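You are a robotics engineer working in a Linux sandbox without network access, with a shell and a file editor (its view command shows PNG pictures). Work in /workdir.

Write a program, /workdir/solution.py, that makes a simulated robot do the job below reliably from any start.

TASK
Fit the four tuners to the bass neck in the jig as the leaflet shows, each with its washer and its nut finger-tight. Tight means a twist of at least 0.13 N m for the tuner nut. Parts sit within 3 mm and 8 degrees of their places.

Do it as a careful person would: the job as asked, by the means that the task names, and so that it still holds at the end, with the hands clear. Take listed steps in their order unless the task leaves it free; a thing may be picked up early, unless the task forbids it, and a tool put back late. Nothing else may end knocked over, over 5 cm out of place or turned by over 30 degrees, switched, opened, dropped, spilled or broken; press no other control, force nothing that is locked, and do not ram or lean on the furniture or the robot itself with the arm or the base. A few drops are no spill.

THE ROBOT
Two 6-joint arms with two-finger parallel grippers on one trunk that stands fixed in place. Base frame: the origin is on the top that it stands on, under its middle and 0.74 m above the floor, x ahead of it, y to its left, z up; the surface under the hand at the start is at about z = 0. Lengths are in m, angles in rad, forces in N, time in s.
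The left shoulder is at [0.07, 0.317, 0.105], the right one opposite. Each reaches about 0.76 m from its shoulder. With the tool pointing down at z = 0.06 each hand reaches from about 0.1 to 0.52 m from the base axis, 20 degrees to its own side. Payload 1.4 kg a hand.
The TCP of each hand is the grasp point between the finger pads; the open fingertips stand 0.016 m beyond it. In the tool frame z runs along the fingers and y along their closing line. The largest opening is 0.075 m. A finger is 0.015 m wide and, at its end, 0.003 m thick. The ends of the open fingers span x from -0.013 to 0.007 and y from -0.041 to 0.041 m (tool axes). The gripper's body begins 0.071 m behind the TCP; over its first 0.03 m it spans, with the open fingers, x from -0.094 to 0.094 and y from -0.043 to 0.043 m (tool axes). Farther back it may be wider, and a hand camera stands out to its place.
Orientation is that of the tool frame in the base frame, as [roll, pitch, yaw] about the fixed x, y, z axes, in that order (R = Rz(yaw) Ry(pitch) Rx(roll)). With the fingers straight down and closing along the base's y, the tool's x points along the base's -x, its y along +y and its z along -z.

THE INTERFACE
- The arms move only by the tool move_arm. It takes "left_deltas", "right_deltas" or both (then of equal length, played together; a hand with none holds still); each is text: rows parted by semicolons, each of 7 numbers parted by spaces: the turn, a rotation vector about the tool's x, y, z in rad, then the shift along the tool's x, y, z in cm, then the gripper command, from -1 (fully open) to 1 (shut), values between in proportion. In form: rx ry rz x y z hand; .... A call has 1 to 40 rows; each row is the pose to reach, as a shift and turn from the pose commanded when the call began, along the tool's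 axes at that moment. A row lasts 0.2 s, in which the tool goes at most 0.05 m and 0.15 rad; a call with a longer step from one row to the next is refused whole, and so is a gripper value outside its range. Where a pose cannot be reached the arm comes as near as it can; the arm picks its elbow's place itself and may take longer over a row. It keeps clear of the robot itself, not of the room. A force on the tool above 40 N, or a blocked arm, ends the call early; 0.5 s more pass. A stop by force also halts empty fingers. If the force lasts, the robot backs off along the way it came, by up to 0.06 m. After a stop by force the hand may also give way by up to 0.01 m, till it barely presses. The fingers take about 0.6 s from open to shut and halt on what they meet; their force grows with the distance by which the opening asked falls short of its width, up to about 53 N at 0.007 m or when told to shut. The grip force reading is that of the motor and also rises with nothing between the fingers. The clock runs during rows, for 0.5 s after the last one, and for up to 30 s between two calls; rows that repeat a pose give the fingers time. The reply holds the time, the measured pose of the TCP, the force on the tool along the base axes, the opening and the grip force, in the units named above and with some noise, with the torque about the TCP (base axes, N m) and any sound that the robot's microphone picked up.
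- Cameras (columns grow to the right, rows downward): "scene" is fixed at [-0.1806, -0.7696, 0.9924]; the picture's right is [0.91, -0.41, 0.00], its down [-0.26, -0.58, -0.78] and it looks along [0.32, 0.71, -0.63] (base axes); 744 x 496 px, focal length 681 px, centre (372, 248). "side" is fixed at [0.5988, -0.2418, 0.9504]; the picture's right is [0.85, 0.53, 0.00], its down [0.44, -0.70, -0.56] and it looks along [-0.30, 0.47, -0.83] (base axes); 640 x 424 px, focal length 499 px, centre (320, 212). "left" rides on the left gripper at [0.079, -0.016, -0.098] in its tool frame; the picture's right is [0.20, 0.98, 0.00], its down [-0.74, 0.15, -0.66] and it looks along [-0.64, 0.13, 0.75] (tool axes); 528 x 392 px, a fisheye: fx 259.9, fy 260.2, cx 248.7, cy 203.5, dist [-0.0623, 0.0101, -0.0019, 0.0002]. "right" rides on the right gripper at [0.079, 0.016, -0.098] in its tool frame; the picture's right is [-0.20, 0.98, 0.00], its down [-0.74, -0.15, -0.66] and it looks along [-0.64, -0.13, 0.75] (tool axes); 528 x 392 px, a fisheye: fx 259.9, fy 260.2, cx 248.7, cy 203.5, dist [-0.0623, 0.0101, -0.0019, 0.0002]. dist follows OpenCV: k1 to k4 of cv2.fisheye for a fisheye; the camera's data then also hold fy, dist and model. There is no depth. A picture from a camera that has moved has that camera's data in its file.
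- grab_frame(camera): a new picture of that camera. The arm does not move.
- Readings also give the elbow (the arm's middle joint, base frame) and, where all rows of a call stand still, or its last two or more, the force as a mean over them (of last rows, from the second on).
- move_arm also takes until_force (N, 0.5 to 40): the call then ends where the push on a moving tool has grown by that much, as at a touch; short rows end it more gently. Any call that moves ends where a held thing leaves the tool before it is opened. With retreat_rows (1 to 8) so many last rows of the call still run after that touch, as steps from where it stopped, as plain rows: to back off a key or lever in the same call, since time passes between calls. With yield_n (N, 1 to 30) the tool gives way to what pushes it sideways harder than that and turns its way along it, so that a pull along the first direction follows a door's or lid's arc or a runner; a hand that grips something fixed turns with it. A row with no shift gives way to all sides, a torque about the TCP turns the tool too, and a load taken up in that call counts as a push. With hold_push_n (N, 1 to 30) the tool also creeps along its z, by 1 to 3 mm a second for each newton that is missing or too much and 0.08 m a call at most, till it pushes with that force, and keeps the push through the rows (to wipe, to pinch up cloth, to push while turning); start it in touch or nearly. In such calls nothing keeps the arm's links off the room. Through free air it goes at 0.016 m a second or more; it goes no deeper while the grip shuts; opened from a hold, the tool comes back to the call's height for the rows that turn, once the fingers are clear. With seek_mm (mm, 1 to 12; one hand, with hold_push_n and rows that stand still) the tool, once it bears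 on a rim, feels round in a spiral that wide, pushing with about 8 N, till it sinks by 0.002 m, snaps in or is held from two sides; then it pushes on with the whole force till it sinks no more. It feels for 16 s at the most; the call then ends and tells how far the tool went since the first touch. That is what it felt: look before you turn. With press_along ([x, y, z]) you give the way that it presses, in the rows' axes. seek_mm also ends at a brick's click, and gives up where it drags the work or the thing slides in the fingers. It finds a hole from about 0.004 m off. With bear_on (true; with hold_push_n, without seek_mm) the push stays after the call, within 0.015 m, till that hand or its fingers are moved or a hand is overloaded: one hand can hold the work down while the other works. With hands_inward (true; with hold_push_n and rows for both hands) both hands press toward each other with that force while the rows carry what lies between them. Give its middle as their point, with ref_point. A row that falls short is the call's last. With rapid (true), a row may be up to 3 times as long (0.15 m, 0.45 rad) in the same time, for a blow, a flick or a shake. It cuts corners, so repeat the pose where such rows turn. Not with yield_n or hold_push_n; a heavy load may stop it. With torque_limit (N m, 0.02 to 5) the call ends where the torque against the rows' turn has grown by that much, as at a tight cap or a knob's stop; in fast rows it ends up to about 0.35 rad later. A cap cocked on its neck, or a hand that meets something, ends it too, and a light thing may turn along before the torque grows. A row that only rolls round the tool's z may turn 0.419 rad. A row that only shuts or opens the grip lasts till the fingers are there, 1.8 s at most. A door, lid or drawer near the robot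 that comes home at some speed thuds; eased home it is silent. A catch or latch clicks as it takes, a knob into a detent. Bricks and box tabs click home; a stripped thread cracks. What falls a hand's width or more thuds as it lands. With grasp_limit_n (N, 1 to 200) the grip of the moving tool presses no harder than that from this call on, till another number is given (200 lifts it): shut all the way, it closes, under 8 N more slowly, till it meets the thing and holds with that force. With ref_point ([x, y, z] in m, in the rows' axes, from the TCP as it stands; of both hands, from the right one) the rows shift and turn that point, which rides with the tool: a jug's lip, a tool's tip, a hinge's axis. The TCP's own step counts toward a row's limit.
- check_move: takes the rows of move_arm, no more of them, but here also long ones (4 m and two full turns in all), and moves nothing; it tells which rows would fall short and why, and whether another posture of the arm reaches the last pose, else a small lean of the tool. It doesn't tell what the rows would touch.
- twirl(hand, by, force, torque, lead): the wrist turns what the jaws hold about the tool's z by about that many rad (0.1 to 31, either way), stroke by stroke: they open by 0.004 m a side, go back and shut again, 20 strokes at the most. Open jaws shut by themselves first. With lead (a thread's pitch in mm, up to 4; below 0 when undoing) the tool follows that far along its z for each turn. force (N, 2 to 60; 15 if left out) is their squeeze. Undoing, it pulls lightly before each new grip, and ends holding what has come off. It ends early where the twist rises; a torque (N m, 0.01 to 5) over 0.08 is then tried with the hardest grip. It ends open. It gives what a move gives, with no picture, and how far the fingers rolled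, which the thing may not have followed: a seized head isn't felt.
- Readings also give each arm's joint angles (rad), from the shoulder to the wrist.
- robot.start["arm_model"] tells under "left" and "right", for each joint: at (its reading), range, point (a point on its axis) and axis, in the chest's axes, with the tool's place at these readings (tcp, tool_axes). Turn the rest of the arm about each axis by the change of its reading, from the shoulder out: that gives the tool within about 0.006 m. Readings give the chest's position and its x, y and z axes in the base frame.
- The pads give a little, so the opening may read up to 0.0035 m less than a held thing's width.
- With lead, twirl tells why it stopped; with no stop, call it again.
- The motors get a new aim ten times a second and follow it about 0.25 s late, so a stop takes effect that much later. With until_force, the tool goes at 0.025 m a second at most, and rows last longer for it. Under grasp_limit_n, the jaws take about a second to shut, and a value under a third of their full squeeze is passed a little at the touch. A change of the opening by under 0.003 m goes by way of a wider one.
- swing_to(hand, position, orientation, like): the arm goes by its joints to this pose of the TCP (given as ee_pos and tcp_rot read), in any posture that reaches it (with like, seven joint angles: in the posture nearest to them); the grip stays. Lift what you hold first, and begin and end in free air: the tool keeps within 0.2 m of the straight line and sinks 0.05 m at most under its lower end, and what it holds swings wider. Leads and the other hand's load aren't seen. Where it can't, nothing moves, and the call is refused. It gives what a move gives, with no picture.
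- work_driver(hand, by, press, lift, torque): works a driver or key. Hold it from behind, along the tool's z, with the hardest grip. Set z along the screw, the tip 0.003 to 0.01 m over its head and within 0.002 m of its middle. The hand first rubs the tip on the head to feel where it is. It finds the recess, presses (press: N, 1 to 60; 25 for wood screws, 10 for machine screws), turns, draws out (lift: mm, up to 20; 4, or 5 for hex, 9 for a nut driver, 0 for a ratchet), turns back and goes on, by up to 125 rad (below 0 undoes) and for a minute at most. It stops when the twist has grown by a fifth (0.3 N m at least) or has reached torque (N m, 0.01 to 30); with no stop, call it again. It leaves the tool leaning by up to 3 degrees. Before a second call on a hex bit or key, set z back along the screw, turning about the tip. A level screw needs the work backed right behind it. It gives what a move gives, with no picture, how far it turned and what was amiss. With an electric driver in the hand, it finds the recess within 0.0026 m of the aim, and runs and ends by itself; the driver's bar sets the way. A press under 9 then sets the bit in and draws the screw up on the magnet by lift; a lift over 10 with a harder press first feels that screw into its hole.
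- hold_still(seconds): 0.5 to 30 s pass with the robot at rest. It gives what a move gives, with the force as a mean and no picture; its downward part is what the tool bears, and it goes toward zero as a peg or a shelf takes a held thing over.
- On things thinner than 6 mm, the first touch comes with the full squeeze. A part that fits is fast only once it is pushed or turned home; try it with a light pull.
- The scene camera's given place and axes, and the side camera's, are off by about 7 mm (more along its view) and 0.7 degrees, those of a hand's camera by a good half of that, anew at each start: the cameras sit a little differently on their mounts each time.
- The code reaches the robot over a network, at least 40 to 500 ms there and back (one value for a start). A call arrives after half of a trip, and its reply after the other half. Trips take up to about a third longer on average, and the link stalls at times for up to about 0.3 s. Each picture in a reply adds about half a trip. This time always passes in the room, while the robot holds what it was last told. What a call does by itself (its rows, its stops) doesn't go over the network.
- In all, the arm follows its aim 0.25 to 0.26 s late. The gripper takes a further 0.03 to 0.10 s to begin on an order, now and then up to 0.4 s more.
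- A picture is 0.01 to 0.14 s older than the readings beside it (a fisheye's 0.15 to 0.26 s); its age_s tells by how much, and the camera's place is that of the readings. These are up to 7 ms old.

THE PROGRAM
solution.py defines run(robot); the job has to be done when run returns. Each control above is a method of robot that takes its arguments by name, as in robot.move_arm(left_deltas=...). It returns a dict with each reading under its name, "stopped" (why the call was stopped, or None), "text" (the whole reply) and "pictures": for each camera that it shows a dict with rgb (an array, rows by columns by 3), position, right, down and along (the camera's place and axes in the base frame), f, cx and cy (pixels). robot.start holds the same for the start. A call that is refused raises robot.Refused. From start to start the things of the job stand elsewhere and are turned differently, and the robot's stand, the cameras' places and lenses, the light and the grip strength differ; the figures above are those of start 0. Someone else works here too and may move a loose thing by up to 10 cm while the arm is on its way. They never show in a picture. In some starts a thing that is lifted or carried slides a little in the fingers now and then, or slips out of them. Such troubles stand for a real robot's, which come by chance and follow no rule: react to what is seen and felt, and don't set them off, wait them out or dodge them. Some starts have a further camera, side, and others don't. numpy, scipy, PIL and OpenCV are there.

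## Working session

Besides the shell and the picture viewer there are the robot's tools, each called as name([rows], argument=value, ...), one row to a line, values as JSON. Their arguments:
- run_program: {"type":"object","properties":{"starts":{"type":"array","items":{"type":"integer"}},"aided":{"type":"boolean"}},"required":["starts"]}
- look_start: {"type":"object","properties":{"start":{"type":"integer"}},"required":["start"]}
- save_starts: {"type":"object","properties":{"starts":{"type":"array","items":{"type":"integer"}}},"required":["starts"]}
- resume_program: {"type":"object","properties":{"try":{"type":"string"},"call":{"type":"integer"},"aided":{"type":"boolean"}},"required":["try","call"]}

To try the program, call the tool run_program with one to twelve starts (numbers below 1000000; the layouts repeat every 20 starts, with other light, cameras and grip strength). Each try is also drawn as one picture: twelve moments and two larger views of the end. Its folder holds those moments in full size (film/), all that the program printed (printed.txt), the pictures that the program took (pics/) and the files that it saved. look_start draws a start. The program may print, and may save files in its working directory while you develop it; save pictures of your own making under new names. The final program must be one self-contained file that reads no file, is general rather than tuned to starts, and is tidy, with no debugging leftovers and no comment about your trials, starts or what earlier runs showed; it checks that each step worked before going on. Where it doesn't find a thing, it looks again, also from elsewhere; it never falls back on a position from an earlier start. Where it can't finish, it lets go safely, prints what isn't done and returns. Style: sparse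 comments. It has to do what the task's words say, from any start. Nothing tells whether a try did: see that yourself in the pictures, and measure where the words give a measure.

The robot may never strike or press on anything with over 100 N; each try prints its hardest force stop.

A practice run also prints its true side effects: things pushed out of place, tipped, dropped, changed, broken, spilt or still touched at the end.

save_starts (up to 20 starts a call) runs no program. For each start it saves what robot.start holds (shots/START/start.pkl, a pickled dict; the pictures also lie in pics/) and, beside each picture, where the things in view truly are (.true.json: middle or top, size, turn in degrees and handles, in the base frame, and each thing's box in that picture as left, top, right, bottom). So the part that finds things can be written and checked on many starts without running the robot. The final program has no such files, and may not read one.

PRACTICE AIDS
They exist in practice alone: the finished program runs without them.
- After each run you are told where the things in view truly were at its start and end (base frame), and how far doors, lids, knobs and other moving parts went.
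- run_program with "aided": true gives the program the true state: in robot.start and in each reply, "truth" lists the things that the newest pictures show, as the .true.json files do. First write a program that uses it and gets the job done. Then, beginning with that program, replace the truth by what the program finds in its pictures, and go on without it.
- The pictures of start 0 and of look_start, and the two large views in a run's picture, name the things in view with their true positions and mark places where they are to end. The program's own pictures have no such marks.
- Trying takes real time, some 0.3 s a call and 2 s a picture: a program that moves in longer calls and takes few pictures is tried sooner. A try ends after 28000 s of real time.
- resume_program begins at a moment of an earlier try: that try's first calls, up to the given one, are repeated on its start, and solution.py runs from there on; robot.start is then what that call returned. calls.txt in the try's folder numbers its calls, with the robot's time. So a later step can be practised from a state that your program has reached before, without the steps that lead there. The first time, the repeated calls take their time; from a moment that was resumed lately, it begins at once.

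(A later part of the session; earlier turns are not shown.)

run_program(starts=[111,112,114,115,116,117,118,119,120,124,128,130])

```text
start 111: the program ran to its end; ended at 1737 s after 563 calls; force stops 0; side effects: none; picture: runs/040_start111/film.png
truly, at the start (base frame, m): bass neck middle [0.475, 0.055, 0.016], turned -90.0 degrees; bass tuner middle [0.229, 0.365, 0.027], turned -106.0 degrees; tuner washer middle [0.314, 0.078, 0.016], turned 91.0 degrees; bass tuner middle [0.351, 0.329, 0.027], turned -137.0 degrees; tuner washer middle [0.315, 0.038, 0.016], turned 91.0 degrees; bass tuner middle [0.347, 0.201, 0.027], turned -90.0 degrees; tuner washer middle [0.316, -0.002, 0.016], turned 91.0 degrees; bass tuner middle [0.351, 0.144, 0.027], turned -91.0 degrees; tuner washer middle [0.317, -0.042, 0.016], turned 91.0 degrees; tuner nut middle [0.328, -0.147, 0.004], turned 29.0 degrees; tuner nut middle [0.26, 0.073, 0.014], turned -16.0 degrees; tuner nut middle [0.256, -0.029, 0.014], turned -17.0 degrees; tuner nut middle [0.241, 0.015, 0.014], turned 50.0 degrees; scrap tray middle [0.392, -0.395, 0.016], turned -90.0 degrees; blown tube middle [0.247, -0.405, 0.052], turned -90.0 degrees; tube rest middle [0.247, -0.405, 0.01], turned -90.0 degrees
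truly, at the end (base frame, m): bass neck middle [0.257, 0.016, 0.04], turned -90.0 degrees; bass tuner middle [0.301, -0.196, 0.039], turned -90.0 degrees; tuner washer middle [0.233, -0.154, 0.039], turned 166.0 degrees; bass tuner middle [0.301, -0.139, 0.039], turned -92.0 degrees; tuner washer middle [0.281, -0.132, 0.039], turned 121.0 degrees; bass tuner middle [0.213, -0.148, 0.039], turned 88.0 degrees; tuner washer middle [0.232, -0.212, 0.039], turned 57.0 degrees; bass tuner middle [0.213, -0.206, 0.039], turned 89.0 degrees; tuner washer middle [0.28, -0.19, 0.039], turned 75.0 degrees; tuner nut middle [0.281, -0.19, 0.043], turned 37.0 degrees; tuner nut middle [0.233, -0.154, 0.043], turned -8.0 degrees; tuner nut middle [0.233, -0.212, 0.043], turned -89.0 degrees; tuner nut middle [0.281, -0.132, 0.043], turned -14.0 degrees; blown tube middle [0.247, -0.405, 0.052], turned -90.0 degrees; scrap tray middle [0.392, -0.395, 0.016], turned -90.0 degrees; tube rest middle [0.247, -0.405, 0.01], turned -90.0 degrees
All four tuners are fitted.

start 112: the program ran to its end; ended at 1863 s after 596 calls; force stops 0; side effects: none; picture: runs/040_start112/film.png
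truly, at the start (base frame, m): bass neck middle [0.476, -0.021, 0.016], turned -90.0 degrees; bass tuner middle [0.42, 0.375, 0.027], turned -36.0 degrees; tuner washer middle [0.348, -0.033, 0.016], turned 80.0 degrees; bass tuner middle [0.16, 0.21, 0.027], turned -168.0 degrees; tuner washer middle [0.341, -0.073, 0.016], turned 80.0 degrees; bass tuner middle [0.364, 0.269, 0.027], turned 10.0 degrees; tuner washer middle [0.334, -0.112, 0.016], turned 80.0 degrees; bass tuner middle [0.371, 0.095, 0.027], turned -63.0 degrees; tuner washer middle [0.327, -0.151, 0.016], turned 80.0 degrees; tuner nut middle [0.182, 0.113, 0.004], turned -65.0 degrees; tuner nut middle [0.316, 0.389, 0.004], turned 28.0 degrees; tuner nut middle [0.401, -0.025, 0.012], turned 149.0 degrees; tuner nut middle [0.205, -0.044, 0.004], turned -79.0 degrees; scrap tray middle [0.392, -0.395, 0.016], turned -90.0 degrees; blown tube middle [0.247, -0.405, 0.052], turned -90.0 degrees; tube rest middle [0.247, -0.405, 0.01], turned -90.0 degrees
truly, at the end (base frame, m): bass neck middle [0.256, 0.016, 0.04], turned -90.0 degrees; bass tuner middle [0.213, -0.148, 0.039], turned 88.0 degrees; tuner washer middle [0.233, -0.154, 0.039], turned 76.0 degrees; bass tuner middle [0.301, -0.196, 0.039], turned -92.0 degrees; tuner washer middle [0.281, -0.132, 0.039], turned 77.0 degrees; bass tuner middle [0.301, -0.138, 0.039], turned -91.0 degrees; tuner washer middle [0.233, -0.212, 0.039], turned 79.0 degrees; bass tuner middle [0.213, -0.206, 0.039], turned 88.0 degrees; tuner washer middle [0.281, -0.19, 0.039], turned 96.0 degrees; tuner nut middle [0.281, -0.132, 0.043], turned 154.0 degrees; tuner nut middle [0.233, -0.154, 0.043], turned -143.0 degrees; tuner nut middle [0.233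, -0.212, 0.043], turned 87.0 degrees; tuner nut middle [0.281, -0.19, 0.043], turned -165.0 degrees; blown tube middle [0.247, -0.405, 0.052], turned -90.0 degrees; scrap tray middle [0.392, -0.395, 0.016], turned -90.0 degrees; tube rest middle [0.247, -0.405, 0.01], turned -90.0 degrees
Trouble: there is no way to get at a nut.
Trouble: a tuner is no longer where it was.
All four tuners are fitted.

start 114: the program ran to its end; ended at 1550 s after 519 calls; force stops 0; side effects: none; picture: runs/040_start114/film.png
truly, at the start (base frame, m): bass neck middle [0.481, 0.012, 0.016], turned -90.0 degrees; bass tuner middle [0.38, 0.288, 0.027], turned -71.0 degrees; tuner washer middle [0.355, 0.069, 0.016], turned 89.0 degrees; bass tuner middle [0.263, 0.382, 0.027], turned -21.0 degrees; tuner washer middle [0.354, 0.029, 0.016], turned 89.0 degrees; bass tuner middle [0.373, -0.122, 0.027], turned 175.0 degrees; tuner washer middle [0.353, -0.011, 0.016], turned 89.0 degrees; bass tuner middle [0.346, 0.133, 0.027], turned -83.0 degrees; tuner washer middle [0.352, -0.051, 0.016], turned 89.0 degrees; tuner nut middle [0.39, 0.192, 0.004], turned 55.0 degrees; tuner nut middle [0.259, 0.013, 0.014], turned -122.0 degrees; tuner nut middle [0.196, 0.073, 0.004], turned 58.0 degrees; tuner nut middle [0.294, -0.054, 0.004], turned 142.0 degrees; scrap tray middle [0.392, -0.395, 0.016], turned -90.0 degrees; blown tube middle [0.247, -0.405, 0.052], turned -90.0 degrees; tube rest middle [0.247, -0.405, 0.01], turned -90.0 degrees
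truly, at the end (base frame, m): bass neck middle [0.256, 0.016, 0.04], turned -90.0 degrees; bass tuner middle [0.301, -0.139, 0.039], turned -92.0 degrees; tuner washer middle [0.233, -0.154, 0.039], turned 91.0 degrees; bass tuner middle [0.301, -0.196, 0.039], turned -91.0 degrees; tuner washer middle [0.281, -0.132, 0.039], turned 121.0 degrees; bass tuner middle [0.213, -0.206, 0.039], turned 88.0 degrees; tuner washer middle [0.233, -0.212, 0.039], turned 78.0 degrees; bass tuner middle [0.213, -0.148, 0.039], turned 88.0 degrees; tuner washer middle [0.281, -0.19, 0.039], turned 77.0 degrees; tuner nut middle [0.233, -0.154, 0.043], turned -27.0 degrees; tuner nut middle [0.233, -0.212, 0.043], turned 154.0 degrees; tuner nut middle [0.281, -0.132, 0.043], turned -79.0 degrees; tuner nut middle [0.281, -0.19, 0.043], turned 93.0 degrees; blown tube middle [0.247, -0.405, 0.052], turned -90.0 degrees; scrap tray middle [0.392, -0.395, 0.016], turned -90.0 degrees; tube rest middle [0.247, -0.405, 0.01], turned -90.0 degrees
All four tuners are fitted.

start 115: the program ran to its end; ended at 1850 s after 640 calls; force stops 0; side effects: none; picture: runs/040_start115/film.png
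truly, at the start (base frame, m): bass neck middle [0.474, -0.014, 0.016], turned -91.0 degrees; bass tuner middle [0.359, 0.351, 0.027], turned -46.0 degrees; tuner washer middle [0.338, 0.075, 0.016], turned 90.0 degrees; bass tuner middle [0.36, 0.269, 0.027], turned -113.0 degrees; tuner washer middle [0.338, 0.035, 0.016], turned 90.0 degrees; bass tuner middle [0.356, 0.195, 0.027], turned -96.0 degrees; tuner washer middle [0.338, -0.005, 0.016], turned 90.0 degrees; bass tuner middle [0.371, 0.132, 0.027], turned -93.0 degrees; tuner washer middle [0.338, -0.045, 0.016], turned 90.0 degrees; tuner nut middle [0.239, 0.338, 0.004], turned 162.0 degrees; tuner nut middle [0.349, -0.152, 0.004], turned -62.0 degrees; tuner nut middle [0.275, 0.181, 0.014], turned 37.0 degrees; tuner nut middle [0.337, -0.103, 0.004], turned 86.0 degrees; scrap tray middle [0.392, -0.395, 0.016], turned -90.0 degrees; blown tube middle [0.247, -0.405, 0.052], turned -90.0 degrees; tube rest middle [0.247, -0.405, 0.01], turned -90.0 degrees
truly, at the end (base frame, m): bass neck middle [0.257, 0.016, 0.04], turned -90.0 degrees; bass tuner middle [0.301, -0.139, 0.039], turned -92.0 degrees; tuner washer middle [0.233, -0.154, 0.039], turned -179.0 degrees; bass tuner middle [0.213, -0.147, 0.039], turned 88.0 degrees; tuner washer middle [0.281, -0.132, 0.039], turned 148.0 degrees; bass tuner middle [0.213, -0.206, 0.039], turned 89.0 degrees; tuner washer middle [0.233, -0.212, 0.039], turned 103.0 degrees; bass tuner middle [0.301, -0.196, 0.039], turned -91.0 degrees; tuner washer middle [0.282, -0.19, 0.039], turned 77.0 degrees; tuner nut middle [0.233, -0.154, 0.043], turned 31.0 degrees; tuner nut middle [0.233, -0.212, 0.043], turned -32.0 degrees; tuner nut middle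 [0.281, -0.132, 0.043], turned -23.0 degrees; tuner nut middle [0.281, -0.19, 0.043], turned 21.0 degrees; blown tube middle [0.247, -0.405, 0.052], turned -90.0 degrees; scrap tray middle [0.392, -0.395, 0.016], turned -90.0 degrees; tube rest middle [0.247, -0.405, 0.01], turned -90.0 degrees
Trouble: a tuner sits oddly in the fingers.
Trouble: the neck is not seen in the hand.
All four tuners are fitted.

start 116: the program ran to its end; ended at 724 s after 332 calls; force stops 0; side effects: none; picture: runs/040_start116/film.png
truly, at the start (base frame, m): bass neck middle [0.473, -0.016, 0.016], turned -89.0 degrees; bass tuner middle [0.376, 0.358, 0.027], turned -88.0 degrees; tuner washer middle [0.338, 0.075, 0.016], turned 90.0 degrees; bass tuner middle [0.352, 0.273, 0.027], turned -88.0 degrees; tuner washer middle [0.338, 0.035, 0.016], turned 90.0 degrees; bass tuner middle [0.305, 0.148, 0.027], turned -156.0 degrees; tuner washer middle [0.338, -0.005, 0.016], turned 90.0 degrees; bass tuner middle [0.535, 0.319, 0.027], turned 25.0 degrees; tuner washer middle [0.338, -0.045, 0.016], turned 90.0 degrees; tuner nut middle [0.296, -0.034, 0.004], turned 172.0 degrees; tuner nut middle [0.272, 0.387, 0.004], turned 148.0 degrees; tuner nut middle [0.344, -0.093, 0.004], turned -166.0 degrees; tuner nut middle [0.216, -0.015, 0.004], turned 96.0 degrees; scrap tray middle [0.392, -0.395, 0.016], turned -90.0 degrees; blown tube middle [0.247, -0.405, 0.052], turned -90.0 degrees; tube rest middle [0.247, -0.405, 0.01], turned -90.0 degrees
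truly, at the end (base frame, m): bass neck middle [0.36, 0.037, 0.025], turned -90.0 degrees; bass tuner middle [0.213, -0.207, 0.039], turned 90.0 degrees; tuner washer middle [0.342, 0.074, 0.017], turned 90.0 degrees; bass tuner middle [0.305, -0.137, 0.038], turned -90.0 degrees; tuner washer middle [0.347, 0.035, 0.016], turned 102.0 degrees; bass tuner middle [0.213, -0.149, 0.039], turned 90.0 degrees; tuner washer middle [0.343, -0.005, 0.017], turned 91.0 degrees; bass tuner middle [0.306, -0.196, 0.039], turned -92.0 degrees; tuner washer middle [0.338, -0.045, 0.016], turned 90.0 degrees; tuner nut middle [0.177, -0.054, 0.004], turned -153.0 degrees; tuner nut middle [0.272, 0.387, 0.004], turned 148.0 degrees; tuner nut middle [0.344, -0.093, 0.004], turned -166.0 degrees; tuner nut middle [0.177, 0.007, 0.004], turned 148.0 degrees; blown tube middle [0.247, -0.405, 0.052], turned -90.0 degrees; tube rest middle [0.247, -0.405, 0.01], turned -90.0 degrees; scrap tray middle [0.392, -0.395, 0.016], turned -90.0 degrees
Trouble: the headstock has caught on a tuner.
Trouble: the left arm stopped: out of reach.
Trouble: the left arm stopped: out of reach.
Trouble: the left arm stopped: out of reach.
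Trouble: the left arm stopped: out of reach.
Trouble: the left arm stopped: out of reach.
Trouble: the left arm stopped: out of reach.
Trouble: the left arm stopped: out of reach.
Trouble: the left arm stopped: out of reach.
Trouble: the left arm stopped: out of reach.
Trouble: the left arm stopped: out of reach.
Trouble: the left arm stopped: out of reach.
Trouble: the left arm stopped: out of reach.
Trouble: the left arm stopped: out of reach.
Trouble: the left arm stopped: out of reach.
Trouble: the left arm stopped: out of reach.
Trouble: the left arm stopped: out of reach.
Trouble: the left arm stopped: out of reach.
Trouble: the left arm stopped: out of reach.
Trouble: the left arm stopped: out of reach.
Trouble: the left arm stopped: out of reach.
Trouble: the left arm stopped: out of reach.
Trouble: the left arm stopped: out of reach.
Trouble: the left arm stopped: out of reach.
Trouble: the left arm stopped: out of reach.
Trouble: the left arm stopped: out of reach.
Trouble: the left arm stopped: out of reach.
Trouble: the left arm stopped: out of reach.
Trouble: the left arm stopped: out of reach.
Trouble: the left arm stopped: out of reach.
Trouble: the left arm stopped: out of reach.
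Trouble: the left arm stopped: out of reach.
Trouble: the left arm stopped: out of reach.
Trouble: the left arm stopped: out of reach.
Trouble: the left arm stopped: out of reach.
Trouble: the left arm stopped: out of reach.
Trouble: the left arm stopped: out of reach.
Trouble: the left arm stopped: out of reach.
Trouble: the left arm stopped: out of reach.
Trouble: the left arm stopped: out of reach.
Not done: 1 neck to fit, 4 washers to put on, 4 nuts to tighten.

start 117: the program ran to its end; ended at 1582 s after 540 calls; force stops 0; side effects: none; picture: runs/040_start117/film.png
truly, at the start (base frame, m): bass neck middle [0.467, 0.016, 0.016], turned -90.0 degrees; bass tuner middle [0.518, 0.341, 0.027], turned -77.0 degrees; tuner washer middle [0.338, 0.075, 0.016], turned 90.0 degrees; bass tuner middle [0.21, 0.346, 0.027], turned 39.0 degrees; tuner washer middle [0.338, 0.035, 0.016], turned 90.0 degrees; bass tuner middle [0.32, 0.207, 0.027], turned -61.0 degrees; tuner washer middle [0.338, -0.005, 0.016], turned 90.0 degrees; bass tuner middle [0.363, 0.136, 0.027], turned -89.0 degrees; tuner washer middle [0.338, -0.045, 0.016], turned 90.0 degrees; tuner nut middle [0.253, 0.193, 0.014], turned 78.0 degrees; tuner nut middle [0.395, -0.138, 0.004], turned -77.0 degrees; tuner nut middle [0.208, -0.078, 0.004], turned -61.0 degrees; tuner nut middle [0.394, -0.064, 0.009], turned -108.0 degrees; scrap tray middle [0.392, -0.395, 0.016], turned -90.0 degrees; blown tube middle [0.247, -0.405, 0.052], turned -90.0 degrees; tube rest middle [0.247, -0.405, 0.01], turned -90.0 degrees
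truly, at the end (base frame, m): bass neck middle [0.257, 0.015, 0.04], turned -90.0 degrees; bass tuner middle [0.213, -0.148, 0.039], turned 89.0 degrees; tuner washer middle [0.233, -0.154, 0.039], turned 146.0 degrees; bass tuner middle [0.213, -0.206, 0.039], turned 88.0 degrees; tuner washer middle [0.281, -0.132, 0.039], turned 60.0 degrees; bass tuner middle [0.301, -0.139, 0.039], turned -92.0 degrees; tuner washer middle [0.233, -0.212, 0.039], turned 55.0 degrees; bass tuner middle [0.301, -0.196, 0.039], turned -91.0 degrees; tuner washer middle [0.281, -0.19, 0.039], turned 77.0 degrees; tuner nut middle [0.233, -0.154, 0.043], turned -94.0 degrees; tuner nut middle [0.281, -0.19, 0.043], turned -86.0 degrees; tuner nut middle [0.233, -0.212, 0.043], turned 155.0 degrees; tuner nut middle [0.281, -0.132, 0.043], turned -83.0 degrees; blown tube middle [0.247, -0.405, 0.052], turned -90.0 degrees; scrap tray middle [0.392, -0.395, 0.016], turned -90.0 degrees; tube rest middle [0.247, -0.405, 0.01], turned -90.0 degrees
All four tuners are fitted.

start 118: the program ran to its end; ended at 1755 s after 614 calls; force stops 0; side effects: none; picture: runs/040_start118/film.png
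truly, at the start (base frame, m): bass neck middle [0.467, 0.016, 0.016], turned -90.0 degrees; bass tuner middle [0.365, 0.299, 0.027], turned -90.0 degrees; tuner washer middle [0.32, 0.101, 0.016], turned 93.0 degrees; bass tuner middle [0.364, 0.187, 0.027], turned -101.0 degrees; tuner washer middle [0.322, 0.061, 0.016], turned 93.0 degrees; bass tuner middle [0.414, 0.385, 0.027], turned -5.0 degrees; tuner washer middle [0.324, 0.021, 0.016], turned 93.0 degrees; bass tuner middle [0.188, 0.362, 0.027], turned -160.0 degrees; tuner washer middle [0.326, -0.019, 0.016], turned 93.0 degrees; tuner nut middle [0.262, 0.197, 0.014], turned -89.0 degrees; tuner nut middle [0.298, 0.367, 0.004], turned 11.0 degrees; tuner nut middle [0.196, -0.032, 0.004], turned 10.0 degrees; tuner nut middle [0.184, 0.16, 0.004], turned 73.0 degrees; scrap tray middle [0.392, -0.395, 0.016], turned -90.0 degrees; blown tube middle [0.247, -0.405, 0.052], turned -90.0 degrees; tube rest middle [0.247, -0.405, 0.01], turned -90.0 degrees
truly, at the end (base frame, m): bass neck middle [0.257, 0.016, 0.04], turned -90.0 degrees; bass tuner middle [0.213, -0.148, 0.039], turned 88.0 degrees; tuner washer middle [0.233, -0.154, 0.039], turned 169.0 degrees; bass tuner middle [0.213, -0.206, 0.039], turned 89.0 degrees; tuner washer middle [0.281, -0.132, 0.039], turned 122.0 degrees; bass tuner middle [0.301, -0.196, 0.039], turned -92.0 degrees; tuner washer middle [0.232, -0.212, 0.039], turned 42.0 degrees; bass tuner middle [0.301, -0.138, 0.039], turned -92.0 degrees; tuner washer middle [0.281, -0.19, 0.039], turned 64.0 degrees; tuner nut middle [0.233, -0.212, 0.043], turned 92.0 degrees; tuner nut middle [0.233, -0.154, 0.043], turned 165.0 degrees; tuner nut middle [0.281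, -0.19, 0.043], turned -118.0 degrees; tuner nut middle [0.281, -0.132, 0.043], turned -30.0 degrees; blown tube middle [0.247, -0.405, 0.052], turned -90.0 degrees; scrap tray middle [0.392, -0.395, 0.016], turned -90.0 degrees; tube rest middle [0.247, -0.405, 0.01], turned -90.0 degrees
Trouble: a tuner does not sink into its pocket.
All four tuners are fitted.

start 119: the program ran to its end; ended at 1661 s after 572 calls; force stops 0; side effects: none; picture: runs/040_start119/film.png
truly, at the start (base frame, m): bass neck middle [0.47, -0.019, 0.016], turned -90.0 degrees; bass tuner middle [0.457, 0.298, 0.027], turned -82.0 degrees; tuner washer middle [0.338, 0.08, 0.016], turned 89.0 degrees; bass tuner middle [0.443, 0.384, 0.027], turned -65.0 degrees; tuner washer middle [0.337, 0.04, 0.016], turned 89.0 degrees; bass tuner middle [0.355, 0.242, 0.027], turned -73.0 degrees; tuner washer middle [0.337, 0.0, 0.016], turned 89.0 degrees; bass tuner middle [0.169, 0.332, 0.027], turned -125.0 degrees; tuner washer middle [0.336, -0.04, 0.016], turned 89.0 degrees; tuner nut middle [0.189, -0.007, 0.004], turned 77.0 degrees; tuner nut middle [0.317, 0.166, 0.004], turned -148.0 degrees; tuner nut middle [0.271, -0.068, 0.014], turned -66.0 degrees; tuner nut middle [0.401, 0.015, 0.008], turned -171.0 degrees; scrap tray middle [0.392, -0.395, 0.016], turned -90.0 degrees; blown tube middle [0.247, -0.405, 0.052], turned -90.0 degrees; tube rest middle [0.247, -0.405, 0.01], turned -90.0 degrees
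truly, at the end (base frame, m): bass neck middle [0.258, 0.015, 0.04], turned -90.0 degrees; bass tuner middle [0.301, -0.139, 0.039], turned -92.0 degrees; tuner washer middle [0.233, -0.154, 0.039], turned -172.0 degrees; bass tuner middle [0.213, -0.148, 0.039], turned 88.0 degrees; tuner washer middle [0.281, -0.132, 0.039], turned 122.0 degrees; bass tuner middle [0.301, -0.197, 0.039], turned -92.0 degrees; tuner washer middle [0.233, -0.212, 0.039], turned 60.0 degrees; bass tuner middle [0.213, -0.206, 0.039], turned 88.0 degrees; tuner washer middle [0.281, -0.19, 0.039], turned 77.0 degrees; tuner nut middle [0.233, -0.212, 0.043], turned -40.0 degrees; tuner nut middle [0.233, -0.154, 0.043], turned 88.0 degrees; tuner nut middle [0.281, -0.19, 0.043], turned -100.0 degrees; tuner nut middle [0.281, -0.132, 0.043], turned -139.0 degrees; blown tube middle [0.247, -0.405, 0.052], turned -90.0 degrees; scrap tray middle [0.392, -0.395, 0.016], turned -90.0 degrees; tube rest middle [0.247, -0.405, 0.01], turned -90.0 degrees
Trouble: the left arm stopped: stopped in row 10 (left hand): the held thing left the tool; the commanded pose is now the measured one.
All four tuners are fitted.

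start 120: the program ran to its end; ended at 1564 s after 494 calls; force stops 0; side effects: none; picture: runs/040_start120/film.png
truly, at the start (base frame, m): bass neck middle [0.471, 0.268, 0.016], turned -91.0 degrees; bass tuner middle [0.435, 0.572, 0.027], turned -88.0 degrees; tuner washer middle [0.337, 0.273, 0.016], turned 92.0 degrees; bass tuner middle [0.161, 0.475, 0.027], turned -73.0 degrees; tuner washer middle [0.339, 0.233, 0.016], turned 92.0 degrees; bass tuner middle [0.346, 0.419, 0.027], turned -96.0 degrees; tuner washer middle [0.34, 0.193, 0.016], turned 92.0 degrees; bass tuner middle [0.37, 0.346, 0.027], turned -95.0 degrees; tuner washer middle [0.341, 0.154, 0.016], turned 92.0 degrees; tuner nut middle [0.336, 0.541, 0.004], turned 142.0 degrees; tuner nut middle [0.338, 0.053, 0.004], turned 32.0 degrees; tuner nut middle [0.244, 0.331, 0.014], turned 160.0 degrees; tuner nut middle [0.284, 0.179, 0.009], turned -145.0 degrees; thumb nut middle [0.297, -0.304, 0.067], turned -90.0 degrees; scrap tray middle [0.392, -0.195, 0.016], turned -90.0 degrees; tube cage middle [0.297, -0.43, 0.123], turned -90.0 degrees
truly, at the end (base frame, m): bass neck middle [0.257, 0.216, 0.04], turned -90.0 degrees; bass tuner middle [0.301, 0.004, 0.039], turned -92.0 degrees; tuner washer middle [0.233, 0.046, 0.039], turned 31.0 degrees; bass tuner middle [0.213, -0.006, 0.039], turned 88.0 degrees; tuner washer middle [0.281, 0.068, 0.039], turned 54.0 degrees; bass tuner middle [0.213, 0.052, 0.039], turned 90.0 degrees; tuner washer middle [0.233, -0.012, 0.039], turned 16.0 degrees; bass tuner middle [0.301, 0.061, 0.039], turned -92.0 degrees; tuner washer middle [0.281, 0.01, 0.039], turned 110.0 degrees; tuner nut middle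 [0.233, 0.046, 0.043], turned 64.0 degrees; tuner nut middle [0.281, 0.01, 0.043], turned 63.0 degrees; tuner nut middle [0.281, 0.068, 0.043], turned 67.0 degrees; tuner nut middle [0.233, -0.012, 0.043], turned 121.0 degrees; thumb nut middle [0.297, -0.304, 0.067], turned -90.0 degrees; tube cage middle [0.297, -0.43, 0.123], turned -90.0 degrees; new tube middle [0.297, -0.43, 0.102], turned -90.0 degrees
All four tuners are fitted.

start 124: the program ran to its end; ended at 2026 s after 672 calls; force stops 0; side effects: none; picture: runs/040_start124/film.png
truly, at the start (base frame, m): bass neck middle [0.374, 0.028, 0.016], turned -90.0 degrees; bass tuner middle [0.293, 0.413, 0.027], turned 12.0 degrees; tuner washer middle [0.224, 0.115, 0.016], turned 96.0 degrees; bass tuner middle [0.265, 0.318, 0.027], turned -56.0 degrees; tuner washer middle [0.228, 0.076, 0.016], turned 96.0 degrees; bass tuner middle [0.249, 0.249, 0.027], turned -91.0 degrees; tuner washer middle [0.233, 0.036, 0.016], turned 96.0 degrees; bass tuner middle [0.252, 0.19, 0.027], turned -102.0 degrees; tuner washer middle [0.237, -0.004, 0.016], turned 96.0 degrees; tuner nut middle [0.293, -0.02, 0.008], turned 6.0 degrees; tuner nut middle [0.148, 0.202, 0.014], turned 137.0 degrees; tuner nut middle [0.171, 0.083, 0.014], turned -68.0 degrees; tuner nut middle [0.159, -0.028, 0.014], turned -171.0 degrees; scrap tray middle [0.292, -0.345, 0.016], turned -90.0 degrees; bass neck leaflet middle [0.541, 0.069, 0.133], turned -90.0 degrees; peg board middle [0.249, 0.058, 0.01], turned -84.0 degrees
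truly, at the end (base frame, m): bass neck middle [0.157, 0.066, 0.04], turned -90.0 degrees; bass tuner middle [0.113, -0.097, 0.039], turned 88.0 degrees; tuner washer middle [0.133, -0.104, 0.039], turned -175.0 degrees; bass tuner middle [0.113, -0.156, 0.039], turned 89.0 degrees; tuner washer middle [0.181, -0.082, 0.039], turned 92.0 degrees; bass tuner middle [0.201, -0.146, 0.039], turned -92.0 degrees; tuner washer middle [0.133, -0.162, 0.039], turned 142.0 degrees; bass tuner middle [0.201, -0.089, 0.039], turned -92.0 degrees; tuner washer middle [0.181, -0.14, 0.039], turned 77.0 degrees; tuner nut middle [0.181, -0.082, 0.043], turned -56.0 degrees; tuner nut middle [0.181, -0.14, 0.043], turned 123.0 degrees; tuner nut middle [0.133, -0.104, 0.043], turned -105.0 degrees; tuner nut middle [0.133, -0.162, 0.043], turned 173.0 degrees; scrap tray middle [0.292, -0.345, 0.016], turned -90.0 degrees; blown tube middle [0.147, -0.355, 0.052], turned -90.0 degrees; thumb nut middle [0.197, -0.454, 0.067], turned -90.0 degrees
All four tuners are fitted.

start 128: the program ran to its end; ended at 1766 s after 641 calls; force stops 0; side effects: none; picture: runs/040_start128/film.png
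truly, at the start (base frame, m): bass neck middle [0.458, -0.018, 0.016], turned -90.0 degrees; bass tuner middle [0.353, 0.315, 0.027], turned -85.0 degrees; tuner washer middle [0.338, 0.125, 0.016], turned 90.0 degrees; bass tuner middle [0.499, 0.428, 0.027], turned -120.0 degrees; tuner washer middle [0.338, 0.085, 0.016], turned 90.0 degrees; bass tuner middle [0.18, 0.359, 0.027], turned 3.0 degrees; tuner washer middle [0.338, 0.045, 0.016], turned 90.0 degrees; bass tuner middle [0.363, 0.185, 0.027], turned -95.0 degrees; tuner washer middle [0.338, 0.005, 0.016], turned 90.0 degrees; tuner nut middle [0.384, 0.237, 0.004], turned -6.0 degrees; tuner nut middle [0.294, 0.163, 0.004], turned 96.0 degrees; tuner nut middle [0.291, 0.061, 0.004], turned -159.0 degrees; tuner nut middle [0.25, 0.098, 0.014], turned -117.0 degrees; scrap tray middle [0.392, -0.345, 0.016], turned -90.0 degrees; blown tube middle [0.247, -0.355, 0.052], turned -90.0 degrees; thumb nut middle [0.297, -0.454, 0.067], turned -90.0 degrees
truly, at the end (base frame, m): bass neck middle [0.257, 0.066, 0.04], turned -90.0 degrees; bass tuner middle [0.301, -0.089, 0.039], turned -92.0 degrees; tuner washer middle [0.233, -0.104, 0.039], turned -144.0 degrees; bass tuner middle [0.213, -0.098, 0.039], turned 88.0 degrees; tuner washer middle [0.281, -0.082, 0.039], turned 168.0 degrees; bass tuner middle [0.213, -0.156, 0.039], turned 88.0 degrees; tuner washer middle [0.232, -0.162, 0.039], turned 101.0 degrees; bass tuner middle [0.301, -0.147, 0.039], turned -91.0 degrees; tuner washer middle [0.281, -0.14, 0.039], turned 79.0 degrees; tuner nut middle [0.233, -0.104, 0.043], turned 171.0 degrees; tuner nut middle [0.281, -0.082, 0.043], turned -70.0 degrees; tuner nut middle [0.233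, -0.162, 0.043], turned -143.0 degrees; tuner nut middle [0.281, -0.14, 0.043], turned -143.0 degrees; blown tube middle [0.247, -0.355, 0.052], turned -90.0 degrees; thumb nut middle [0.297, -0.454, 0.067], turned -90.0 degrees; scrap tray middle [0.392, -0.345, 0.016], turned -90.0 degrees
Trouble: a tuner is no longer where it was.
Trouble: the left arm stopped: stopped in row 13 (left hand): the held thing left the tool; the commanded pose is now the measured one.
Trouble: a tuner does not sink into its pocket.
All four tuners are fitted.

start 130: the program ran to its end; ended at 1849 s after 628 calls; force stops 0; side effects: none; picture: runs/040_start130/film.png
truly, at the start (base frame, m): bass neck middle [0.421, 0.026, 0.016], turned -92.0 degrees; bass tuner middle [0.345, 0.431, 0.027], turned 99.0 degrees; tuner washer middle [0.288, 0.125, 0.016], turned 90.0 degrees; bass tuner middle [0.308, 0.329, 0.027], turned -89.0 degrees; tuner washer middle [0.288, 0.085, 0.016], turned 90.0 degrees; bass tuner middle [0.169, 0.358, 0.027], turned -79.0 degrees; tuner washer middle [0.288, 0.045, 0.016], turned 90.0 degrees; bass tuner middle [0.315, 0.187, 0.027], turned -90.0 degrees; tuner washer middle [0.288, 0.005, 0.016], turned 90.0 degrees; tuner nut middle [0.288, -0.06, 0.004], turned 91.0 degrees; tuner nut middle [0.242, 0.177, 0.004], turned -164.0 degrees; tuner nut middle [0.202, 0.248, 0.014], turned 19.0 degrees; tuner nut middle [0.205, -0.018, 0.014], turned 12.0 degrees; scrap tray middle [0.342, -0.345, 0.016], turned -90.0 degrees; blown tube middle [0.197, -0.355, 0.052], turned -90.0 degrees; thumb nut middle [0.247, -0.454, 0.067], turned -90.0 degrees
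truly, at the end (base frame, m): bass neck middle [0.206, 0.065, 0.04], turned -90.0 degrees; bass tuner middle [0.251, -0.147, 0.039], turned -91.0 degrees; tuner washer middle [0.183, -0.104, 0.039], turned -12.0 degrees; bass tuner middle [0.251, -0.089, 0.039], turned -92.0 degrees; tuner washer middle [0.231, -0.082, 0.039], turned -23.0 degrees; bass tuner middle [0.163, -0.098, 0.039], turned 88.0 degrees; tuner washer middle [0.183, -0.163, 0.039], turned 88.0 degrees; bass tuner middle [0.163, -0.156, 0.039], turned 89.0 degrees; tuner washer middle [0.231, -0.14, 0.039], turned 71.0 degrees; tuner nut middle [0.183, -0.162, 0.043], turned 53.0 degrees; tuner nut middle [0.183, -0.104, 0.043], turned 64.0 degrees; tuner nut middle [0.231, -0.082, 0.043], turned -58.0 degrees; tuner nut middle [0.231, -0.14, 0.043], turned 48.0 degrees; scrap tray middle [0.342, -0.345, 0.016], turned -90.0 degrees; blown tube middle [0.197, -0.355, 0.052], turned -90.0 degrees; thumb nut middle [0.247, -0.454, 0.067], turned -90.0 degrees
Trouble: no nut can be picked up.
All four tuners are fitted.
```

```bash
cd /workdir; cmp solution.py tmp/solution_040.py && echo same; sed -n '255,300p' runs/040_start116/calls.txt | paste - - - - ; python - <<'E'
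import glob,os
fs=sorted(glob.glob('/workdir/runs/040_start116/pics/*_[lr]*.png'),key=lambda f:int(os.path.basename(f).split('_')[0]))[2:]
g=[l.split()[0] for l in open('/workdir/runs/040_start116/calls.txt') if 'grab' in l]
print(' '.join(os.path.basename(f)[:-4].replace('_left','L').replace('_right','R')+'='+n for f,n in list(zip(fs,g))[-50:]))
E
```

```text
same
255 585.4 s move_arm	256 589.1 s move_arm	257 589.4 s grab_frame	258 593.6 s move_arm
259 597.3 s move_arm	260 597.5 s grab_frame	261 601.6 s move_arm	262 605.3 s move_arm
263 605.5 s grab_frame	264 609.4 s move_arm	265 609.6 s grab_frame	266 613.5 s move_arm
267 613.7 s grab_frame	268 617.6 s move_arm	269 621.4 s move_arm	270 621.6 s grab_frame
271 625.6 s move_arm	272 629.3 s move_arm	273 629.5 s grab_frame	274 633.4 s move_arm
275 637.1 s move_arm	276 637.3 s grab_frame	277 641.2 s move_arm	278 641.6 s grab_frame
279 645.5 s move_arm	280 645.7 s grab_frame	281 649.7 s move_arm	282 653.4 s move_arm
283 653.6 s grab_frame	284 657.9 s move_arm	285 658.1 s grab_frame	286 660.7 s move_arm
287 664.1 s move_arm	288 666.0 s move_arm	289 667.4 s move_arm	290 668.5 s move_arm
291 669.6 s move_arm	292 670.8 s move_arm	293 671.9 s move_arm	294 673.0 s move_arm
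295 674.2 s move_arm	296 675.3 s move_arm	297 676.4 s move_arm	298 677.5 s move_arm
299 678.7 s move_arm	300 679.8 s move_arm		
187R=153 193R=158 199R=164 205R=169 211R=175 214R=177 216R=179 218L=181 220L=183 223L=186 226L=189 229L=191 231L=193 232R=194 235R=197 237R=199 241R=202 243R=204 246R=207 248R=209 250R=211 253R=213 256R=216 259R=219 261R=221 264R=223 267R=226 269R=228 272R=231 276R=234 279R=237 281R=239 284R=242 286R=244 290R=247 293R=250 295R=252 297R=254 300R=257 304R=260 307R=263 309R=265 311R=267 314R=270 318R=273 321R=276 323R=278 325R=280 328R=283 330R=285
```

View /workdir/runs/040_start116/film.png

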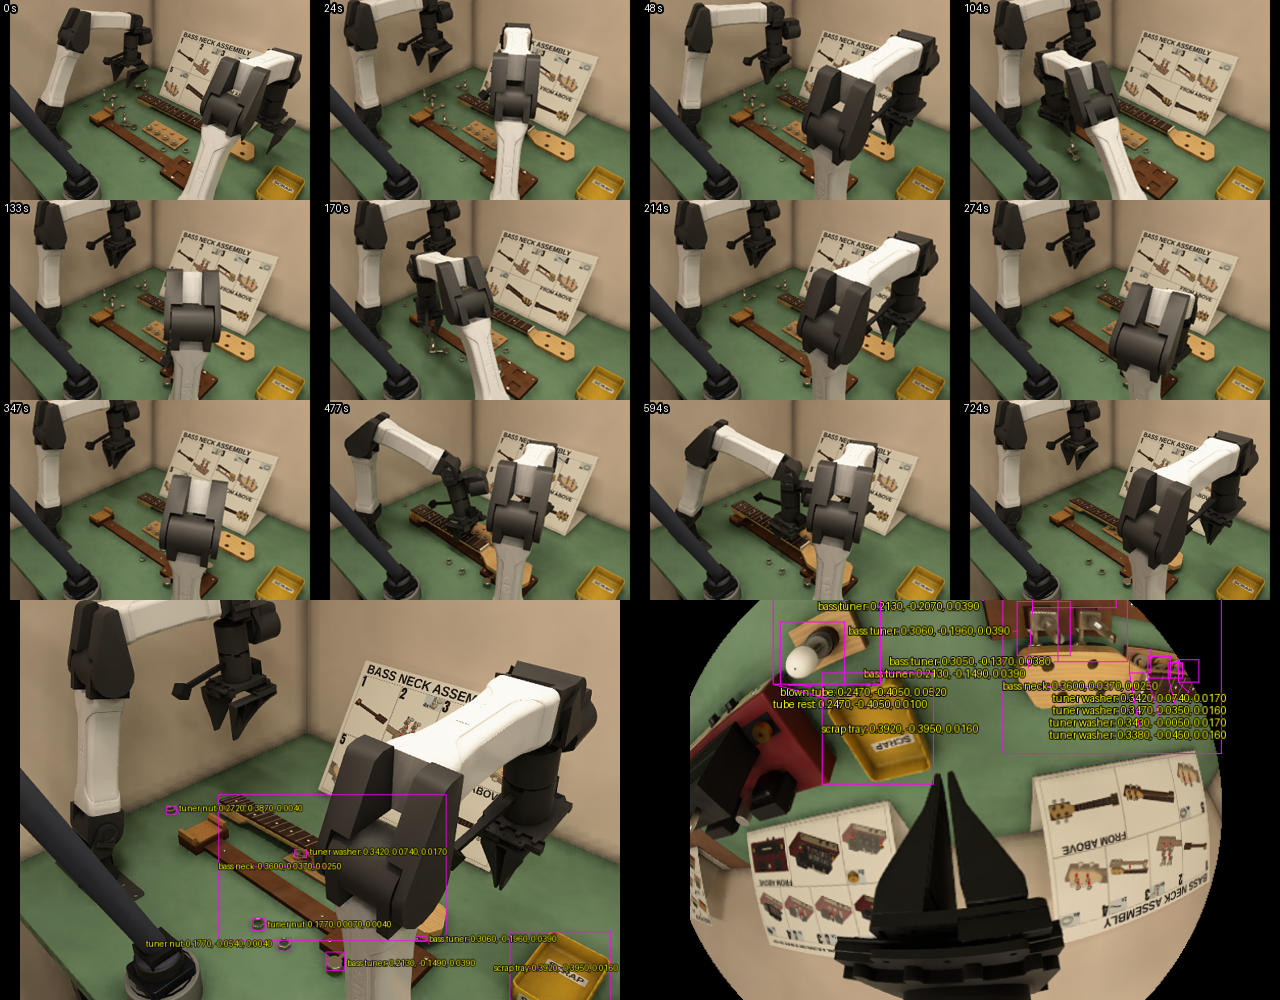

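```bash
cd /workdir && cmp solution.py tmp/solution_040.py && echo same && wc -l solution.py && grep -n "def return_neck" -A45 src/g_job.py
```

```text
same
2095 solution.py
278:    def return_neck(self):
279-        arm, home, way = self.left, self.estimate.pose('neck'), []
280-        if apart(arm.part.T, self.jig) < .09:
281-            way += [raised(arm.part.T, OVER_POSTS - arm.part.T[2, 3]), self.jig @ flat(.11, 0, OVER_POSTS)]
282-        if apart(arm.part.T, home) > .02:
283-            way += [self.jig @ flat(.11, 0, .055), raised(home, .05)]
284-        for T in way + [home]:
285-            arm.line(arm.leaned(T @ inv(arm.hold), 0), .3)
286-        self.let_go(arm)
287-
288-    def lower_neck(self, goal, within, tries):
289-        """Steers the headstock to a pose under the eye of the right hand; whether it got down that far."""
290-        arm = self.left
291-        log('level', gap(inv(self.jig) @ goal, np.eye(4))[:3] / MM)
292-        for _ in range(tries):
293-            arm.settle(goal @ inv(arm.hold), within, arm.hold[:3, 3], 2)
294-            self.sight_neck(self.right)
295-            if norm(gap(arm.part.T, goal)[:3] * [1, 1, .4]) < within:
296-                break
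297-        return arm.part.T[2, 3] < goal[2, 3] + .008
298-
299-    def sink_neck(self, over, *levels):
300-        """Lines the headstock up over a step in the posts and takes it down, a little aside if it hangs."""
301-        for aside in np.r_[ring(0, 2), ring(.001, 4, 0, np.pi / 2)]:
302-            centre = self.jig @ frame(aside)
303-            self.lower_neck(raised(centre, over), .001, 3)
304-            if all(self.lower_neck(raised(centre, level), .002, 2) for level in levels):
305-                return
306-        self.leeway *= .75
307-        for part in self.fitted(Tuner):
308-            part.doubts = 2
309-        raise Trouble('the headstock has caught on a tuner')
310-
311-    def fit_neck(self):
312-        arm, jig = self.left, self.jig
313-        self.peer(self.right, .035, -.01, .15)
314-        self.lift_neck()
315-        for places in ((raised(arm.part.T, .03), jig @ flat(.11, 0, .055)),
316-                       (jig @ flat(.11, 0, OVER_POSTS), raised(jig, OVER_POSTS))):
317-            up, over = (T @ inv(arm.hold) for T in places)
318-            arm.follow(arm.straight(up), arm.straight(over, up), pace=.4)
319-            self.sight_neck(arm)
320-        self.sight_neck(self.right)
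321-        self.sink_neck(.072, .057)
322-        self.sink_neck(.051, .042, .032, .022)
323-        self.let_go(arm)
```

```bash
cd /workdir && cat runs/040_start116/printed.txt | head -70 && sed -n 270,300p runs/040_start116/calls.txt | cut -c1-220
```

```text
Trouble: the headstock has caught on a tuner.
Trouble: the left arm stopped: out of reach.
Trouble: the left arm stopped: out of reach.
Trouble: the left arm stopped: out of reach.
Trouble: the left arm stopped: out of reach.
Trouble: the left arm stopped: out of reach.
Trouble: the left arm stopped: out of reach.
Trouble: the left arm stopped: out of reach.
Trouble: the left arm stopped: out of reach.
Trouble: the left arm stopped: out of reach.
Trouble: the left arm stopped: out of reach.
Trouble: the left arm stopped: out of reach.
Trouble: the left arm stopped: out of reach.
Trouble: the left arm stopped: out of reach.
Trouble: the left arm stopped: out of reach.
Trouble: the left arm stopped: out of reach.
Trouble: the left arm stopped: out of reach.
Trouble: the left arm stopped: out of reach.
Trouble: the left arm stopped: out of reach.
Trouble: the left arm stopped: out of reach.
Trouble: the left arm stopped: out of reach.
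Trouble: the left arm stopped: out of reach.
Trouble: the left arm stopped: out of reach.
Trouble: the left arm stopped: out of reach.
Trouble: the left arm stopped: out of reach.
Trouble: the left arm stopped: out of reach.
Trouble: the left arm stopped: out of reach.
Trouble: the left arm stopped: out of reach.
Trouble: the left arm stopped: out of reach.
Trouble: the left arm stopped: out of reach.
Trouble: the left arm stopped: out of reach.
Trouble: the left arm stopped: out of reach.
Trouble: the left arm stopped: out of reach.
Trouble: the left arm stopped: out of reach.
Trouble: the left arm stopped: out of reach.
Trouble: the left arm stopped: out of reach.
Trouble: the left arm stopped: out of reach.
Trouble: the left arm stopped: out of reach.
Trouble: the left arm stopped: out of reach.
Trouble: the left arm stopped: out of reach.
Not done: 1 neck to fit, 4 washers to put on, 4 nuts to tighten.
270 621.6 s grab_frame
271 625.6 s move_arm
272 629.3 s move_arm
273 629.5 s grab_frame
274 633.4 s move_arm
275 637.1 s move_arm
276 637.3 s grab_frame
277 641.2 s move_arm
278 641.6 s grab_frame
279 645.5 s move_arm
280 645.7 s grab_frame
281 649.7 s move_arm
282 653.4 s move_arm
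283 653.6 s grab_frame
284 657.9 s move_arm
285 658.1 s grab_frame
286 660.7 s move_arm
287 664.1 s move_arm
288 666.0 s move_arm
289 667.4 s move_arm
290 668.5 s move_arm
291 669.6 s move_arm
292 670.8 s move_arm
293 671.9 s move_arm
294 673.0 s move_arm
295 674.2 s move_arm
296 675.3 s move_arm
297 676.4 s move_arm
298 677.5 s move_arm
299 678.7 s move_arm
300 679.8 s move_arm
```

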